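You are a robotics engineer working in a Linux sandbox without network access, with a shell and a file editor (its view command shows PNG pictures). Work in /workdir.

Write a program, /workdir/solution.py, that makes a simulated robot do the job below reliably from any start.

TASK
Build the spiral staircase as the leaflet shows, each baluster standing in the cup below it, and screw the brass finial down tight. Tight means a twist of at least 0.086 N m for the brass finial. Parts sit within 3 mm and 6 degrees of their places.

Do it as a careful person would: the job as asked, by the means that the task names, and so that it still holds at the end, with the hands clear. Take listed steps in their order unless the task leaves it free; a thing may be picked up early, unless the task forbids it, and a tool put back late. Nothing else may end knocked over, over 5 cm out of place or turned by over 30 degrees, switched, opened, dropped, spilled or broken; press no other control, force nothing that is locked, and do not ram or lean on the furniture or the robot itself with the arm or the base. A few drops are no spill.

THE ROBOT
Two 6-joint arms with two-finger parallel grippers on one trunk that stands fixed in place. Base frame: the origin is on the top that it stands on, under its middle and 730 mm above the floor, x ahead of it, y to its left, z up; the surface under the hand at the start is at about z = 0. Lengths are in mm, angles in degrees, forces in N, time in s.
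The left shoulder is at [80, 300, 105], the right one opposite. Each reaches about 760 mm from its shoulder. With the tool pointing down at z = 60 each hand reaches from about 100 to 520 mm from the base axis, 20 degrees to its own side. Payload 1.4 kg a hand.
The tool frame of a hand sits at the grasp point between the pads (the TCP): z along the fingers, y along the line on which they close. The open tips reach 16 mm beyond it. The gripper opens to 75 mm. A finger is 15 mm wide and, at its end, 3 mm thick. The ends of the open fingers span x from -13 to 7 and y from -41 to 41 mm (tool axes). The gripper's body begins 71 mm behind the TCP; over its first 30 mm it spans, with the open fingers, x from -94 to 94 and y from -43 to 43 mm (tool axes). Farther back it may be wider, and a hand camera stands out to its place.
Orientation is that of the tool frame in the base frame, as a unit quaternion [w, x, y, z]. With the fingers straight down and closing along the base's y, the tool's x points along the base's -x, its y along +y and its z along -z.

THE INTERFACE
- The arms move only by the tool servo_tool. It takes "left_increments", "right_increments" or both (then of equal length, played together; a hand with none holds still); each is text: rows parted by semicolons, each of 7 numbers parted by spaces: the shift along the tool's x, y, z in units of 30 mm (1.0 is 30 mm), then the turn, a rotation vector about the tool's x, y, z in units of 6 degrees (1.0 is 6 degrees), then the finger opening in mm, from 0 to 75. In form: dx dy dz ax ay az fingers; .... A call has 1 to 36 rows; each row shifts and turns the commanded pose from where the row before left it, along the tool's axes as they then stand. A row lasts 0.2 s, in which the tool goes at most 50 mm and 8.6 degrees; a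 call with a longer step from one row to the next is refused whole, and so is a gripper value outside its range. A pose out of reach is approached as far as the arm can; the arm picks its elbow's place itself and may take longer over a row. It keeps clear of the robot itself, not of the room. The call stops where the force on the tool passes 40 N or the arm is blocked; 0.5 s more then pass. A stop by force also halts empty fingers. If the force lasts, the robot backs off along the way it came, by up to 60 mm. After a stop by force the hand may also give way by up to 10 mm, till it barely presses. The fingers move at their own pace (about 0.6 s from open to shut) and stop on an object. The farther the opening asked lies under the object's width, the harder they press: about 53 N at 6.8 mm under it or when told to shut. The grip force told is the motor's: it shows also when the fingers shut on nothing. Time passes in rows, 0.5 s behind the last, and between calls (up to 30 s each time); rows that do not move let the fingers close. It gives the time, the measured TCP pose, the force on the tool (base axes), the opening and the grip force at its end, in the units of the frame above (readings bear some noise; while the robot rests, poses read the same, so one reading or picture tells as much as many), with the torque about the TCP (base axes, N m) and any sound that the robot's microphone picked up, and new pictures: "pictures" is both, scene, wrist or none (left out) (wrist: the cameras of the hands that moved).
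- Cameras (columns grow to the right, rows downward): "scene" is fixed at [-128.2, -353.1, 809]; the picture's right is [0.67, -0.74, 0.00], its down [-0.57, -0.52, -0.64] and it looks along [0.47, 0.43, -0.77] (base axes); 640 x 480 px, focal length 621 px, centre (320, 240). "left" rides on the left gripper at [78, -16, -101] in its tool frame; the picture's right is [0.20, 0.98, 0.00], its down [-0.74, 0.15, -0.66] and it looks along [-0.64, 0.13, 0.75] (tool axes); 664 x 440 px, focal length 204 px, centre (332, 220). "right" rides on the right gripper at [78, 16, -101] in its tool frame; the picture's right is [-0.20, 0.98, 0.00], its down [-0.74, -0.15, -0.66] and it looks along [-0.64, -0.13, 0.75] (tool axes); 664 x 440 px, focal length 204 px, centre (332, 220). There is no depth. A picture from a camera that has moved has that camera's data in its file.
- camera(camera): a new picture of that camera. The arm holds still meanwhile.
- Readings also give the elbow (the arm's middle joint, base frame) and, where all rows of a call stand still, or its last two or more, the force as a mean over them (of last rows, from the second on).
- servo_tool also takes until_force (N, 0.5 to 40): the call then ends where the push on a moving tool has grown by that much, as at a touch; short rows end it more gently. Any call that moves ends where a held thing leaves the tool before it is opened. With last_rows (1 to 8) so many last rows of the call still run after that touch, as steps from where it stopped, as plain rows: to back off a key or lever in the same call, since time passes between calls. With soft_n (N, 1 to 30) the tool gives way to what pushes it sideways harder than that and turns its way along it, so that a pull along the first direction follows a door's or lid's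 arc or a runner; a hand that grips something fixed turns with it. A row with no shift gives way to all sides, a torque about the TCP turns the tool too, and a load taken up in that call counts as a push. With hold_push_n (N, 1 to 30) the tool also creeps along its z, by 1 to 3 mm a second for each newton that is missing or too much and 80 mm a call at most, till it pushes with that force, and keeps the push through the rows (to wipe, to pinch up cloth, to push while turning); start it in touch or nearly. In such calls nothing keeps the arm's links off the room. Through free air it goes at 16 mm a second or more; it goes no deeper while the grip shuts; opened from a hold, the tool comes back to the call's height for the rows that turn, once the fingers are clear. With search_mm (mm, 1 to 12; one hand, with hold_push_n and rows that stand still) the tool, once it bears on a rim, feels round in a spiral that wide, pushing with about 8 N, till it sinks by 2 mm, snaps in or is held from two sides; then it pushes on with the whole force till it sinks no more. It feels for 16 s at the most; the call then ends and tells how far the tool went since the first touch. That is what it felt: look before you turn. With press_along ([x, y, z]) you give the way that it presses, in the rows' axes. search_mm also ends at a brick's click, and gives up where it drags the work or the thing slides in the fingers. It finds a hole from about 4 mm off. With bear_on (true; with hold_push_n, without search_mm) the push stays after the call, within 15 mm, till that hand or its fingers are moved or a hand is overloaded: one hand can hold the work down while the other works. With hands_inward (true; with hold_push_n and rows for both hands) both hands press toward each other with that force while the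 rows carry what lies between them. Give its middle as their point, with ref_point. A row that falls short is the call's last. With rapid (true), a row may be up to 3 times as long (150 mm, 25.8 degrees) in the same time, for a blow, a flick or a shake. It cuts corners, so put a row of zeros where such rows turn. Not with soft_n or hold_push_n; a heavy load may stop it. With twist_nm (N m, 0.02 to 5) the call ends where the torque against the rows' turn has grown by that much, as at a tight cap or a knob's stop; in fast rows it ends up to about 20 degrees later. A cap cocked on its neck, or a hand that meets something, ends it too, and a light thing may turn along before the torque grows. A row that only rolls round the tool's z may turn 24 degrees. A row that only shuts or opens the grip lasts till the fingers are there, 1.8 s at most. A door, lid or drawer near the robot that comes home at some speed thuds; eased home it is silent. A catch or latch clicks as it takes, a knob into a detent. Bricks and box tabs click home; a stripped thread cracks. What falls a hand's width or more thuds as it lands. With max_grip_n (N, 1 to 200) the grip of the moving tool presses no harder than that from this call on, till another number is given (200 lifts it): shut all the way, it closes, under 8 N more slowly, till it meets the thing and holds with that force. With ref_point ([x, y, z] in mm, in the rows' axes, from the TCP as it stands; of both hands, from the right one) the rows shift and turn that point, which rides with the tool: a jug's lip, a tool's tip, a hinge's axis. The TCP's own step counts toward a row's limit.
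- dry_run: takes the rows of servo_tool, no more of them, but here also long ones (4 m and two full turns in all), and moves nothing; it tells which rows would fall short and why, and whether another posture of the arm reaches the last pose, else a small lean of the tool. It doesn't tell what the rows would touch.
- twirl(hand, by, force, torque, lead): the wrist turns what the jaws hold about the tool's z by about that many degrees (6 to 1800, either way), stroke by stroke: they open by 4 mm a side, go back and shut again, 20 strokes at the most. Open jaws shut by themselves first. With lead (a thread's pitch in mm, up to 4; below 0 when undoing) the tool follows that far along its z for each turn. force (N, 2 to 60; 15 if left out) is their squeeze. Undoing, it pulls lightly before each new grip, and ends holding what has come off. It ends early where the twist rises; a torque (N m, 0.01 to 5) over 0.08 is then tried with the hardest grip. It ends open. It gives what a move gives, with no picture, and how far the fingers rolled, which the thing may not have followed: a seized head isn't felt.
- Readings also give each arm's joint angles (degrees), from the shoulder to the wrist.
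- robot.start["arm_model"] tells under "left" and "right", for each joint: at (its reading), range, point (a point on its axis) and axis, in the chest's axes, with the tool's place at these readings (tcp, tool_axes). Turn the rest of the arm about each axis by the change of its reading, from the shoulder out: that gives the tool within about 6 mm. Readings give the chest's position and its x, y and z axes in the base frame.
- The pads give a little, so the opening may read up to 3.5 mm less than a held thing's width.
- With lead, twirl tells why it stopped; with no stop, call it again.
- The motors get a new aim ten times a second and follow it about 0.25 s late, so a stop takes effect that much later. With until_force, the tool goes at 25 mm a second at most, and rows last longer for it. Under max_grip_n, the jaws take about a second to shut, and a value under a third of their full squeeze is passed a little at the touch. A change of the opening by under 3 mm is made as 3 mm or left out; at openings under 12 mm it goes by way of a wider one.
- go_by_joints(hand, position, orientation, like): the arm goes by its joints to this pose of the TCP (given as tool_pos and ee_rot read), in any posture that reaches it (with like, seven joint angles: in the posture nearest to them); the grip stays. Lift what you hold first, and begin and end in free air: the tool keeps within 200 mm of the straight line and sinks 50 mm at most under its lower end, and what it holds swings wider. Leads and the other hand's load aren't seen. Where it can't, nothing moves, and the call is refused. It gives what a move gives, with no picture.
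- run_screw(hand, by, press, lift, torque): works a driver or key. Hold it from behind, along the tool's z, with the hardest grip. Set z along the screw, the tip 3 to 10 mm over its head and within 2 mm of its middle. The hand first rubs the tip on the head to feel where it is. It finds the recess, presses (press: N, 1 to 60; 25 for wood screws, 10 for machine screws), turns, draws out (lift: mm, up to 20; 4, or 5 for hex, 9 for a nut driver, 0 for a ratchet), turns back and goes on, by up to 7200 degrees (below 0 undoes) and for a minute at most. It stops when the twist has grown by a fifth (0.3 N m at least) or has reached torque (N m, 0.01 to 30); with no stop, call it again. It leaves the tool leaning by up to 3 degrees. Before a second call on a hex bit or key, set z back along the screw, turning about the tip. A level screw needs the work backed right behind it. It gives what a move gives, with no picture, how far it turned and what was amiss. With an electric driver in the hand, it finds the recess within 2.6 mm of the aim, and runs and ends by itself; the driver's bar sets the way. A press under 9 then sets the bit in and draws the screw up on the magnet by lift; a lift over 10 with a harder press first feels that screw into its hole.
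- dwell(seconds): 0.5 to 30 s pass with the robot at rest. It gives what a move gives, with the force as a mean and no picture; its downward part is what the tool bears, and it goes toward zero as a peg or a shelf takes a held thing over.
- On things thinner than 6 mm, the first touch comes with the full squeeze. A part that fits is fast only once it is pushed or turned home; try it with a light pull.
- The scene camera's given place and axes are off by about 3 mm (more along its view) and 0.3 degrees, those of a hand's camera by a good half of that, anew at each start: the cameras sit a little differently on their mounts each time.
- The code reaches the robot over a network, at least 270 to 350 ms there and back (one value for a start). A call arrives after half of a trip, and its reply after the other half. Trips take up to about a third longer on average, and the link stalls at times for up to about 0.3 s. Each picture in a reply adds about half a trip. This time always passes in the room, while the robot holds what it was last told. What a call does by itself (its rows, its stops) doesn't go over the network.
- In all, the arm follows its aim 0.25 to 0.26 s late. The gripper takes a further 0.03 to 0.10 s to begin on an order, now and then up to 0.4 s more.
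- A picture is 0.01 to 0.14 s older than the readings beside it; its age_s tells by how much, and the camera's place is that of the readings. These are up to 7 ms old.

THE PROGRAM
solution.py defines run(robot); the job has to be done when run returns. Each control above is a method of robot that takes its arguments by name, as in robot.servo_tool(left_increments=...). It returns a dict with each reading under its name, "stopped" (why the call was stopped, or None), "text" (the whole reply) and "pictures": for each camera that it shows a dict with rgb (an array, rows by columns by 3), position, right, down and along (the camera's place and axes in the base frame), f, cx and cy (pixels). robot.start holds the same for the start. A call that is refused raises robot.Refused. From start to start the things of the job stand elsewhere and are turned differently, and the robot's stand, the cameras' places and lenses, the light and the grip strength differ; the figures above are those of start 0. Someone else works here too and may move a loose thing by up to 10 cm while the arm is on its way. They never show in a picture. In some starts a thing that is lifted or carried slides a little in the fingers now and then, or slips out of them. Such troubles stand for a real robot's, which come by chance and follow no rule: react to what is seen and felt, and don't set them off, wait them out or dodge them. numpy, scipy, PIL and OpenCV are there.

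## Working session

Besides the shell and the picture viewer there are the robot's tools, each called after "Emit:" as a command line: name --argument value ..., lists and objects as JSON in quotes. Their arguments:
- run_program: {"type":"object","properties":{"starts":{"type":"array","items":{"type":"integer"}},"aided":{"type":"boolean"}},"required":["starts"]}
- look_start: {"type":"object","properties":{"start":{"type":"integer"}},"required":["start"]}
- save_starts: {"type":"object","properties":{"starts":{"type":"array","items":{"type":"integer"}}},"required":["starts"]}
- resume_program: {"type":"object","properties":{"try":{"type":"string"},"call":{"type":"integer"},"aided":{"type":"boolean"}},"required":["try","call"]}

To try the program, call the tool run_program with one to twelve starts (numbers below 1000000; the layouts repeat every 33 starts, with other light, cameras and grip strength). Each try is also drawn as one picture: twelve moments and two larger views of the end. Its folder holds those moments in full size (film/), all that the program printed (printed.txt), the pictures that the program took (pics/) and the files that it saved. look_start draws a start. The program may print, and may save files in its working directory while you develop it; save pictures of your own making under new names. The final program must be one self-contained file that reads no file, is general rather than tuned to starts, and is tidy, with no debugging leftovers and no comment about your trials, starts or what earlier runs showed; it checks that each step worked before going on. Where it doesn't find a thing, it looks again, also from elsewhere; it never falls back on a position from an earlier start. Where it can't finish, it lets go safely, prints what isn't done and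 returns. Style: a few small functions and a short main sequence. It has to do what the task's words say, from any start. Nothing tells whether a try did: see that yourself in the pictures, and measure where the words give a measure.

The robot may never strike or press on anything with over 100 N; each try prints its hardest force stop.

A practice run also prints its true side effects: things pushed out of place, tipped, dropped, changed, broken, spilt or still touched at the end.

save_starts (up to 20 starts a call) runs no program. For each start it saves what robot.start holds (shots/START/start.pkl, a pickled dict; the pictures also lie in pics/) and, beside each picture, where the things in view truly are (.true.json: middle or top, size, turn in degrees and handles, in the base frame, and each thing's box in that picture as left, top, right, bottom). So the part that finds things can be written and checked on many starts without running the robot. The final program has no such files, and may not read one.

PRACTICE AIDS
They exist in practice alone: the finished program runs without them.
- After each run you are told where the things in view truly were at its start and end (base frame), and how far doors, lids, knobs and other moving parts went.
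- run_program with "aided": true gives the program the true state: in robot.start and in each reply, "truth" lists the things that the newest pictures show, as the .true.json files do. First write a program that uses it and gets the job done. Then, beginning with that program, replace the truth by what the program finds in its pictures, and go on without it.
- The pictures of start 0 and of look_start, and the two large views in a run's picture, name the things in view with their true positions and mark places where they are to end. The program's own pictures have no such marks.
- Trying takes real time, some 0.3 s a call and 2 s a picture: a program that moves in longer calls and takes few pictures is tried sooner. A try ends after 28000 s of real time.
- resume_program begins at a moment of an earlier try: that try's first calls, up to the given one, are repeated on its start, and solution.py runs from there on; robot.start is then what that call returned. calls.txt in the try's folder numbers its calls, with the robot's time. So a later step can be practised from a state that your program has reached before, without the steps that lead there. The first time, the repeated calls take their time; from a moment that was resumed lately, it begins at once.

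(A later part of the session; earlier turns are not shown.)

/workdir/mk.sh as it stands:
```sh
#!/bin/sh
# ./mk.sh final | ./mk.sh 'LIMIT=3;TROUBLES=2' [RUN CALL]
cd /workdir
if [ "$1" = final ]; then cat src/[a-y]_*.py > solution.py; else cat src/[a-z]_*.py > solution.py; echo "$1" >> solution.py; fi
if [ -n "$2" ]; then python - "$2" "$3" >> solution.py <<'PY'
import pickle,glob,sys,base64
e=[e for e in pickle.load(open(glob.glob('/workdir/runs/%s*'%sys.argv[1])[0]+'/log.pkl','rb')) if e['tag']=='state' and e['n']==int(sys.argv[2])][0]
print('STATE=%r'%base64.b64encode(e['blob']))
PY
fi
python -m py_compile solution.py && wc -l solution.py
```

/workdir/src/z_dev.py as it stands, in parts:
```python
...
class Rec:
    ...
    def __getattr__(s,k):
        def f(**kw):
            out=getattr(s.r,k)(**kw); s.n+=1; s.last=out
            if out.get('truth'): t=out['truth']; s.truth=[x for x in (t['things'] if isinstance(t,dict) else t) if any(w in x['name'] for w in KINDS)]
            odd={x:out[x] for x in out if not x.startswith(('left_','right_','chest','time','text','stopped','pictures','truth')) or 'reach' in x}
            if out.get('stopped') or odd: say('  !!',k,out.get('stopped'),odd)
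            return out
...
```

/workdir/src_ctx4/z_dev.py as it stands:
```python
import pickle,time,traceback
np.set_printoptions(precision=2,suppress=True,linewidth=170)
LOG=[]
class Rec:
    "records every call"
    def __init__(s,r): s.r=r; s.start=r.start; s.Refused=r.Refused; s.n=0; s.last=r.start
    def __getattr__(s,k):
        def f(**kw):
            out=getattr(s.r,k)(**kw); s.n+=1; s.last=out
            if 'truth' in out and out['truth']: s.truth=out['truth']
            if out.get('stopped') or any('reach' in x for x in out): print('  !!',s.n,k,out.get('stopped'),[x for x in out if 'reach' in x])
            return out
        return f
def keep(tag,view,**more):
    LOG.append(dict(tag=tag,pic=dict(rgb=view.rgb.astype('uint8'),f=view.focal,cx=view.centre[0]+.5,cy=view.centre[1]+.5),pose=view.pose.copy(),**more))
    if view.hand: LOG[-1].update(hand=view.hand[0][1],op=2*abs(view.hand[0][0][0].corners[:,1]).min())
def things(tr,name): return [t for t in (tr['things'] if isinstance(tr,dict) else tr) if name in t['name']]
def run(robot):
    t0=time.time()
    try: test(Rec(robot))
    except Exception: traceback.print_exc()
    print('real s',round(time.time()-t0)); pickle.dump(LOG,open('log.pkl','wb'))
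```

```bash
cd /workdir && sed -i "s/'pictures','truth')) or/'pictures','truth','arm_model')) or/; s/say('  !!',k,out.get('stopped'),odd)/say('  !!',k,str(out.get('stopped'))[:90],str(odd)[:150])/" src/z_dev.py && ./mk.sh 'LIMIT=3;TROUBLES=3'
```

```text
1738 solution.py
```

Emit:
run_program --starts '[0,2,7,14,20,25]' --aided true

```text
start 0: the program did not end by itself; ended at 272 s after 98 calls; force stops 0; side effects: none; picture: runs/026_start0/film.png
truly, at the start (base frame, mm): tiled stair base middle [373.0, 125.0, 109.0], turned -83.0 degrees; stair tread middle [270.0, -32.0, 42.0], turned -90.0 degrees; stair tread middle [245.0, -138.0, 38.0], turned -1.0 degrees; stair tread middle [362.0, -32.0, 42.0], turned -90.0 degrees; stair tread middle [110.0, -76.0, 35.0], turned 100.0 degrees; stair tread middle [454.0, -32.0, 42.0], turned -90.0 degrees; stair tread middle [606.0, -128.0, 35.0], turned 47.0 degrees; stair tread middle [419.0, 306.0, 36.0], turned -98.0 degrees; stair landing middle [109.0, 94.0, 33.0], turned 107.0 degrees; pole sleeve middle [242.0, 120.0, 33.0], turned -90.0 degrees; newel post middle [242.0, 70.0, 39.0], turned -90.0 degrees; brass finial middle [240.0, 227.0, 12.0], turned -90.0 degrees; glazed side panel middle [433.0, -294.0, 45.0], turned -90.0 degrees; glazed side panel middle [471.0, -294.0, 45.0], turned -90.0 degrees; glazed roof panel middle [352.0, -282.0, 9.0], turned -90.0 degrees; glazed roof panel middle [260.0, -282.0, 9.0], turned -90.0 degrees
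truly, at the end (base frame, mm): tiled stair base middle [373.0, 125.0, 109.0], turned -83.0 degrees; stair tread middle [270.0, -32.0, 42.0], turned -90.0 degrees; stair tread middle [245.0, -138.0, 38.0], turned -1.0 degrees; stair tread middle [362.0, -32.0, 42.0], turned -90.0 degrees; stair tread middle [110.0, -76.0, 35.0], turned 100.0 degrees; stair tread middle [454.0, -32.0, 42.0], turned -90.0 degrees; stair tread middle [606.0, -128.0, 35.0], turned 47.0 degrees; stair tread middle [419.0, 306.0, 36.0], turned -98.0 degrees; stair landing middle [109.0, 94.0, 33.0], turned 107.0 degrees; pole sleeve middle [242.0, 120.0, 33.0], turned -90.0 degrees; newel post middle [242.0, 70.0, 39.0], turned -90.0 degrees; brass finial middle [240.0, 227.0, 12.0], turned -90.0 degrees; glazed roof panel middle [260.0, -282.0, 9.0], turned -90.0 degrees; cactus house footing middle [320.0, -490.0, 56.0], turned -90.0 degrees; glazed roof panel middle [352.0, -282.0, 9.0], turned -90.0 degrees; glazed side panel middle [433.0, -294.0, 45.0], turned -90.0 degrees

start 2: the program ran to its end; ended at 487 s after 176 calls; force stops 0; side effects: stair post is still touched; picture: runs/026_start2/film.png
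truly, at the start (base frame, mm): tiled stair base middle [359.0, 420.0, 109.0], turned -83.0 degrees; stair tread middle [222.0, 257.0, 38.0], turned -122.0 degrees; stair tread middle [97.0, 486.0, 35.0], turned 105.0 degrees; stair tread middle [362.0, 268.0, 42.0], turned -90.0 degrees; stair tread middle [324.0, 153.0, 40.0], turned -90.0 degrees; stair tread middle [454.0, 268.0, 42.0], turned -90.0 degrees; stair tread middle [603.0, 175.0, 35.0], turned 31.0 degrees; stair tread middle [181.0, 683.0, 35.0], turned -69.0 degrees; stair landing middle [397.0, 666.0, 33.0], turned 122.0 degrees; pole sleeve middle [242.0, 420.0, 33.0], turned -90.0 degrees; newel post middle [242.0, 370.0, 39.0], turned -90.0 degrees; brass finial middle [203.0, 581.0, 9.0], turned 21.0 degrees; door gable middle [435.0, -354.0, 74.0], turned 0.0 degrees; potting bench middle [312.0, -375.0, 22.0], turned -90.0 degrees; crested ridge middle [445.0, -190.0, 21.0], turned -90.0 degrees; cactus house footing middle [320.0, -190.0, 56.0], turned -90.0 degrees
truly, at the end (base frame, mm): tiled stair base middle [359.0, 420.0, 109.0], turned -83.0 degrees; stair tread middle [222.0, 257.0, 38.0], turned -122.0 degrees; stair tread middle [97.0, 486.0, 35.0], turned 105.0 degrees; stair tread middle [362.0, 268.0, 42.0], turned -90.0 degrees; stair tread middle [324.0, 153.0, 40.0], turned -90.0 degrees; stair tread middle [454.0, 268.0, 42.0], turned -90.0 degrees; stair tread middle [603.0, 175.0, 35.0], turned 31.0 degrees; stair tread middle [181.0, 683.0, 35.0], turned -69.0 degrees; stair landing middle [397.0, 666.0, 33.0], turned 122.0 degrees; pole sleeve middle [242.0, 420.0, 33.0], turned -90.0 degrees; newel post middle [299.0, 432.0, 72.0], turned 154.0 degrees; brass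 finial middle [203.0, 581.0, 9.0], turned 21.0 degrees; glazed roof panel middle [260.0, 18.0, 9.0], turned -90.0 degrees; glazed roof panel middle [352.0, 18.0, 9.0], turned -90.0 degrees; glazed side panel middle [433.0, 6.0, 45.0], turned -90.0 degrees; glazed side panel middle [471.0, 6.0, 45.0], turned -90.0 degrees
built 0 real 332 troubles 0 ["ew, 0, edges)] * (share > 0.3)\n                 ~~~~~~~~~~~~~~~~~~~^~~~~~~~~~~~~~~\nTypeError: can't multiply sequence by non-int of type 'numpy.bool'\n"]

start 7: the program did not end by itself; ended at 218 s after 89 calls; force stops 0; side effects: none; picture: runs/026_start7/film.png
truly, at the start (base frame, mm): tiled stair base middle [396.0, 115.0, 109.0], turned -91.0 degrees; stair tread middle [225.0, 12.0, 36.0], turned -1.0 degrees; stair tread middle [136.0, 125.0, 35.0], turned 115.0 degrees; stair tread middle [362.0, -32.0, 42.0], turned -90.0 degrees; stair tread middle [240.0, -137.0, 38.0], turned 95.0 degrees; stair tread middle [454.0, -32.0, 42.0], turned -90.0 degrees; stair tread middle [463.0, -123.0, 40.0], turned 41.0 degrees; stair tread middle [224.0, 306.0, 40.0], turned -74.0 degrees; stair landing middle [438.0, 273.0, 33.0], turned 155.0 degrees; pole sleeve middle [242.0, 120.0, 33.0], turned -90.0 degrees; newel post middle [242.0, 70.0, 39.0], turned -90.0 degrees; brass finial middle [322.0, 278.0, 14.0], turned 153.0 degrees; glazed side panel middle [433.0, -294.0, 45.0], turned -90.0 degrees; glazed side panel middle [471.0, -294.0, 45.0], turned -90.0 degrees; glazed roof panel middle [352.0, -282.0, 9.0], turned -90.0 degrees; glazed roof panel middle [260.0, -282.0, 9.0], turned -90.0 degrees
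truly, at the end (base frame, mm): tiled stair base middle [396.0, 115.0, 109.0], turned -91.0 degrees; stair tread middle [225.0, 12.0, 36.0], turned -1.0 degrees; stair tread middle [136.0, 125.0, 35.0], turned 115.0 degrees; stair tread middle [362.0, -32.0, 42.0], turned -90.0 degrees; stair tread middle [240.0, -137.0, 38.0], turned 95.0 degrees; stair tread middle [454.0, -32.0, 42.0], turned -90.0 degrees; stair tread middle [463.0, -123.0, 40.0], turned 41.0 degrees; stair tread middle [224.0, 306.0, 40.0], turned -74.0 degrees; stair landing middle [438.0, 273.0, 33.0], turned 155.0 degrees; pole sleeve middle [242.0, 120.0, 33.0], turned -90.0 degrees; newel post middle [242.0, 70.0, 39.0], turned -90.0 degrees; brass finial middle [322.0, 278.0, 14.0], turned 153.0 degrees; glazed roof panel middle [260.0, -282.0, 9.0], turned -90.0 degrees; glazed roof panel middle [352.0, -282.0, 9.0], turned -90.0 degrees; glazed side panel middle [433.0, -294.0, 45.0], turned -90.0 degrees; glazed side panel middle [471.0, -294.0, 45.0], turned -90.0 degrees

start 14: the program ran to its end; ended at 310 s after 111 calls; force stops 0; side effects: stair post is still touched; picture: runs/026_start14/film.png
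truly, at the start (base frame, mm): tiled stair base middle [389.0, 121.0, 109.0], turned -90.0 degrees; stair tread middle [270.0, -32.0, 42.0], turned -90.0 degrees; stair tread middle [270.0, -129.0, 42.0], turned -90.0 degrees; stair tread middle [99.0, -85.0, 35.0], turned 3.0 degrees; stair tread middle [362.0, -129.0, 42.0], turned -90.0 degrees; stair tread middle [379.0, -36.0, 40.0], turned 157.0 degrees; stair tread middle [469.0, -140.0, 41.0], turned 29.0 degrees; stair tread middle [169.0, 199.0, 35.0], turned -30.0 degrees; stair landing middle [280.0, 277.0, 38.0], turned 111.0 degrees; pole sleeve middle [242.0, 120.0, 33.0], turned -90.0 degrees; newel post middle [242.0, 70.0, 39.0], turned -90.0 degrees; brass finial middle [188.0, -19.0, 9.0], turned -161.0 degrees; glazed side panel middle [433.0, -294.0, 45.0], turned -90.0 degrees; glazed side panel middle [471.0, -294.0, 45.0], turned -90.0 degrees; glazed roof panel middle [352.0, -282.0, 9.0], turned -90.0 degrees; glazed roof panel middle [260.0, -282.0, 9.0], turned -90.0 degrees
truly, at the end (base frame, mm): tiled stair base middle [389.0, 121.0, 109.0], turned -90.0 degrees; stair tread middle [270.0, -32.0, 42.0], turned -90.0 degrees; stair tread middle [270.0, -129.0, 42.0], turned -90.0 degrees; stair tread middle [99.0, -85.0, 35.0], turned 3.0 degrees; stair tread middle [362.0, -129.0, 42.0], turned -90.0 degrees; stair tread middle [379.0, -36.0, 40.0], turned 157.0 degrees; stair tread middle [469.0, -140.0, 41.0], turned 29.0 degrees; stair tread middle [169.0, 199.0, 35.0], turned -30.0 degrees; stair landing middle [280.0, 277.0, 38.0], turned 111.0 degrees; pole sleeve middle [242.0, 120.0, 33.0], turned -90.0 degrees; newel post middle [327.0, 140.0, 72.0], turned -142.0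 degrees; brass finial middle [188.0, -19.0, 9.0], turned -161.0 degrees; staircase leaflet middle [622.0, 149.0, 133.0], turned -92.0 degrees; glazed roof panel middle [352.0, -282.0, 9.0], turned -90.0 degrees; glazed side panel middle [433.0, -294.0, 45.0], turned -90.0 degrees; glazed roof panel middle [260.0, -282.0, 9.0], turned -90.0 degrees
built 0 real 230 troubles 0 ["ew, 0, edges)] * (share > 0.3)\n                 ~~~~~~~~~~~~~~~~~~~^~~~~~~~~~~~~~~\nTypeError: can't multiply sequence by non-int of type 'numpy.bool'\n"]

start 20: the program ran to its end; ended at 587 s after 198 calls; force stops 0; side effects: stair post is still touched; picture: runs/026_start20/film.png
truly, at the start (base frame, mm): tiled stair base middle [389.0, 128.0, 109.0], turned -93.0 degrees; stair tread middle [214.0, 21.0, 37.0], turned 5.0 degrees; stair tread middle [262.0, -101.0, 41.0], turned -7.0 degrees; stair tread middle [109.0, 181.0, 35.0], turned 42.0 degrees; stair tread middle [364.0, -146.0, 40.0], turned -88.0 degrees; stair tread middle [454.0, -32.0, 42.0], turned -90.0 degrees; stair tread middle [484.0, -141.0, 39.0], turned 50.0 degrees; stair tread middle [278.0, 338.0, 37.0], turned -114.0 degrees; stair landing middle [448.0, 294.0, 34.0], turned -48.0 degrees; pole sleeve middle [242.0, 120.0, 33.0], turned -90.0 degrees; newel post middle [242.0, 70.0, 39.0], turned -90.0 degrees; brass finial middle [165.0, 260.0, 9.0], turned 5.0 degrees; glazed side panel middle [433.0, -294.0, 45.0], turned -90.0 degrees; glazed side panel middle [471.0, -294.0, 45.0], turned -90.0 degrees; glazed roof panel middle [352.0, -282.0, 9.0], turned -90.0 degrees; glazed roof panel middle [260.0, -282.0, 9.0], turned -90.0 degrees
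truly, at the end (base frame, mm): tiled stair base middle [389.0, 128.0, 109.0], turned -93.0 degrees; stair tread middle [214.0, 21.0, 37.0], turned 5.0 degrees; stair tread middle [262.0, -101.0, 41.0], turned -7.0 degrees; stair tread middle [109.0, 181.0, 35.0], turned 42.0 degrees; stair tread middle [364.0, -146.0, 40.0], turned -88.0 degrees; stair tread middle [454.0, -32.0, 42.0], turned -90.0 degrees; stair tread middle [484.0, -141.0, 39.0], turned 50.0 degrees; stair tread middle [278.0, 338.0, 37.0], turned -114.0 degrees; stair landing middle [448.0, 294.0, 34.0], turned -48.0 degrees; pole sleeve middle [242.0, 120.0, 33.0], turned -90.0 degrees; newel post middle [323.0, 152.0, 65.0], turned -37.0 degrees; brass finial middle [165.0, 260.0, 9.0], turned 5.0 degrees; staircase leaflet middle [631.0, 138.0, 133.0], turned -88.0 degrees; glazed roof panel middle [352.0, -282.0, 9.0], turned -90.0 degrees; glazed roof panel middle [260.0, -282.0, 9.0], turned -90.0 degrees; glazed side panel middle [433.0, -294.0, 45.0], turned -90.0 degrees
built 0 real 406 troubles 1 ["ew, 0, edges)] * (share > 0.3)\n                 ~~~~~~~~~~~~~~~~~~~^~~~~~~~~~~~~~~\nTypeError: can't multiply sequence by non-int of type 'numpy.bool'\n"]

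start 25: the program ran to its end; ended at 307 s after 113 calls; force stops 0; side effects: stair post is still touched; picture: runs/026_start25/film.png
truly, at the start (base frame, mm): tiled stair base middle [357.0, 325.0, 109.0], turned 180.0 degrees; stair tread middle [155.0, 149.0, 35.0], turned -163.0 degrees; stair tread middle [270.0, 71.0, 42.0], turned -90.0 degrees; stair tread middle [362.0, 168.0, 42.0], turned -90.0 degrees; stair tread middle [149.0, 386.0, 35.0], turned -162.0 degrees; stair tread middle [454.0, 168.0, 42.0], turned -90.0 degrees; stair tread middle [530.0, 18.0, 35.0], turned 101.0 degrees; stair tread middle [294.0, 582.0, 35.0], turned 164.0 degrees; stair landing middle [456.0, 517.0, 33.0], turned -121.0 degrees; newel post middle [242.0, 270.0, 39.0], turned -90.0 degrees; brass finial middle [340.0, 76.0, 14.0], turned -4.0 degrees; crested ridge middle [445.0, -290.0, 21.0], turned -90.0 degrees; cactus house footing middle [320.0, -290.0, 56.0], turned -90.0 degrees; door gable middle [435.0, -454.0, 74.0], turned 0.0 degrees; glazed side panel middle [433.0, -94.0, 45.0], turned -90.0 degrees; potting bench middle [312.0, -475.0, 22.0], turned -90.0 degrees
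truly, at the end (base frame, mm): tiled stair base middle [357.0, 325.0, 109.0], turned 180.0 degrees; stair tread middle [155.0, 149.0, 35.0], turned -163.0 degrees; stair tread middle [270.0, 71.0, 42.0], turned -90.0 degrees; stair tread middle [362.0, 168.0, 42.0], turned -90.0 degrees; stair tread middle [454.0, 168.0, 42.0], turned -90.0 degrees; stair tread middle [530.0, 18.0, 35.0], turned 101.0 degrees; stair tread middle [294.0, 582.0, 35.0], turned 164.0 degrees; stair landing middle [456.0, 517.0, 33.0], turned -121.0 degrees; pole sleeve middle [242.0, 320.0, 33.0], turned -90.0 degrees; newel post middle [373.0, 384.0, 71.0], turned -26.0 degrees; brass finial middle [340.0, 76.0, 14.0], turned -4.0 degrees; staircase leaflet middle [629.0, 336.0, 133.0], turned -89.0 degrees; glazed roof panel middle [352.0, -82.0, 9.0], turned -90.0 degrees; glazed roof panel middle [260.0, -82.0, 9.0], turned -90.0 degrees; glazed side panel middle [433.0, -94.0, 45.0], turned -90.0 degrees; glazed side panel middle [471.0, -94.0, 45.0], turned -90.0 degrees
built 0 real 225 troubles 0 ["ew, 0, edges)] * (share > 0.3)\n                 ~~~~~~~~~~~~~~~~~~~^~~~~~~~~~~~~~~\nTypeError: can't multiply sequence by non-int of type 'numpy.bool'\n"]
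```

```bash
cd /workdir; for s in 0 7; do tail -n 5 runs/026_start$s/printed.txt | cut -c1-200; ls runs/026_start$s; tail -n 3 runs/026_start$s/calls.txt;  cut -c1-170 runs/026_start$s/log.txt | tail -n 6; done; cut -c1-170 runs/026_start20/log.txt | head -48; free -m | head -2
```

```text
calls.txt
film
film.png
log.txt
pics
printed.txt
solution.py
96 264.4 s camera
97 265.7 s go_by_joints
98 271.8 s servo_tool
  98   272     tread [417.4 307.6  36.6] y-98 T[419 306  36] y-98 t23
  98   272     sleeve [241.7 121.1  33.1] y8 T[242 120  33] y-90 t0
  98   272     newel [243.4  71.2  39. ] y23 T[242  70  39] y-90 t0
  98   272     finial [241.  229.9   8.4] y-109 T[240 227  12] y-90 t115
  98   272     tread [ 610.  -124.3   32.5] y46 T[ 606 -128   35] y47 t17
  98   272 STEP 1 newel post cpu 32
calls.txt
film
film.png
log.txt
pics
printed.txt
solution.py
87 211.6 s camera
88 213.1 s go_by_joints
89 217.9 s servo_tool
  89   218     tread [ 240.2 -138.4   36.9] y95 T[ 240 -137   38] y95 t22
  89   218     tread [ 465.5 -122.7   37.8] y41 T[ 463 -123   40] y41 t17
  89   218     sleeve [242.8 119.2  32.7] y2 T[242 120  33] y-90 t0
  89   218     newel [243.5  71.1  33.3] y-1 T[242  70  39] y-90 t0
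  89   218     finial [326.3 281.1  11. ] y-49 T[322 278  14] y153 t93
  89   218 STEP 1 newel post cpu 24
   1     0   !! camera None {'taken': ''}
   2     0   !! camera None {'taken': ''}
   3     0   !! camera None {'taken': ''}
   5     4   !! servo_tool None {"left joints allow a turn about the tool's z of": [120.0, -120.0]}
   6     6   !! servo_tool None {"left joints allow a turn about the tool's z of": [120.0, -120.0]}
   7     8   !! servo_tool None {"left joints allow a turn about the tool's z of": [120.0, -120.0]}
   8    10   !! servo_tool None {"left joints allow a turn about the tool's z of": [140.0, -140.0]}
  10    13   !! servo_tool None {"right joints allow a turn about the tool's z of": [120.0, -120.0]}
  11    14   !! servo_tool None {"right joints allow a turn about the tool's z of": [120.0, -120.0]}
  12    17   !! servo_tool None {"right joints allow a turn about the tool's z of": [120.0, -120.0]}
  13    19   !! servo_tool None {"right joints allow a turn about the tool's z of": [140.0, -140.0]}
  15    25   !! servo_tool None {"left joints allow a turn about the tool's z of": [90.0, -90.0]}
  16     0   !! camera None {'taken': ''}
  18    31   !! servo_tool None {"left joints allow a turn about the tool's z of": [90.0, -90.0]}
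  19     0   !! camera None {'taken': ''}
  21    38   !! servo_tool None {"left joints allow a turn about the tool's z of": [140.0, -140.0]}
  23    45   !! servo_tool None {"right joints allow a turn about the tool's z of": [90.0, -90.0]}
  24     0   !! camera None {'taken': ''}
  26    52   !! servo_tool None {"right joints allow a turn about the tool's z of": [90.0, -90.0]}
  27     0   !! camera None {'taken': ''}
  29    58   !! servo_tool None {"right joints allow a turn about the tool's z of": [90.0, -90.0]}
  30     0   !! camera None {'taken': ''}
  32    64   !! servo_tool None {"right joints allow a turn about the tool's z of": [140.0, -140.0]}
  32    64 study  left .. 10
  34    73   !! servo_tool None {"left joints allow a turn about the tool's z of": [230.0, -10.0]}
  35     0   !! camera None {'taken': ''}
  37    83   !! servo_tool None {"left joints allow a turn about the tool's z of": [20.0, -220.0]}
  38    84   !! servo_tool None {"left joints allow a turn about the tool's z of": [20.0, -220.0]}
  39     0   !! camera None {'taken': ''}
  41    94   !! servo_tool None {"left joints allow a turn about the tool's z of": [150.0, -90.0]}
  42     0   !! camera None {'taken': ''}
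  44   102   !! servo_tool None {"left joints allow a turn about the tool's z of": [90.0, -150.0]}
  45     0   !! camera None {'taken': ''}
  47   109   !! servo_tool None {"left joints allow a turn about the tool's z of": [50.0, -190.0]}
  48     0   !! camera None {'taken': ''}
  50   119   !! servo_tool None {"left joints allow a turn about the tool's z of": [180.0, -60.0]}
  51     0   !! camera None {'taken': ''}
  53   128   !! servo_tool None {"left joints allow a turn about the tool's z of": [110.0, -130.0]}
  54     0   !! camera None {'taken': ''}
  56   136   !! servo_tool None {"left joints allow a turn about the tool's z of": [210.0, -40.0]}
  57     0   !! camera None {'taken': ''}
  59   145   !! servo_tool None {"left joints allow a turn about the tool's z of": [120.0, -130.0]}
  60     0   !! camera None {'taken': ''}
  62   152   !! servo_tool None {"left joints allow a turn about the tool's z of": [70.0, -170.0]}
  63     0   !! camera None {'taken': ''}
  65   160   !! servo_tool None {"left joints allow a turn about the tool's z of": [140.0, -140.0]}
  65   160 study  right .. 5
  67   169   !! servo_tool None {"right joints allow a turn about the tool's z of": [40.0, -190.0]}
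               total        used        free      shared  buff/cache   available
Mem:            3984         356        3636          13         211        3628
```

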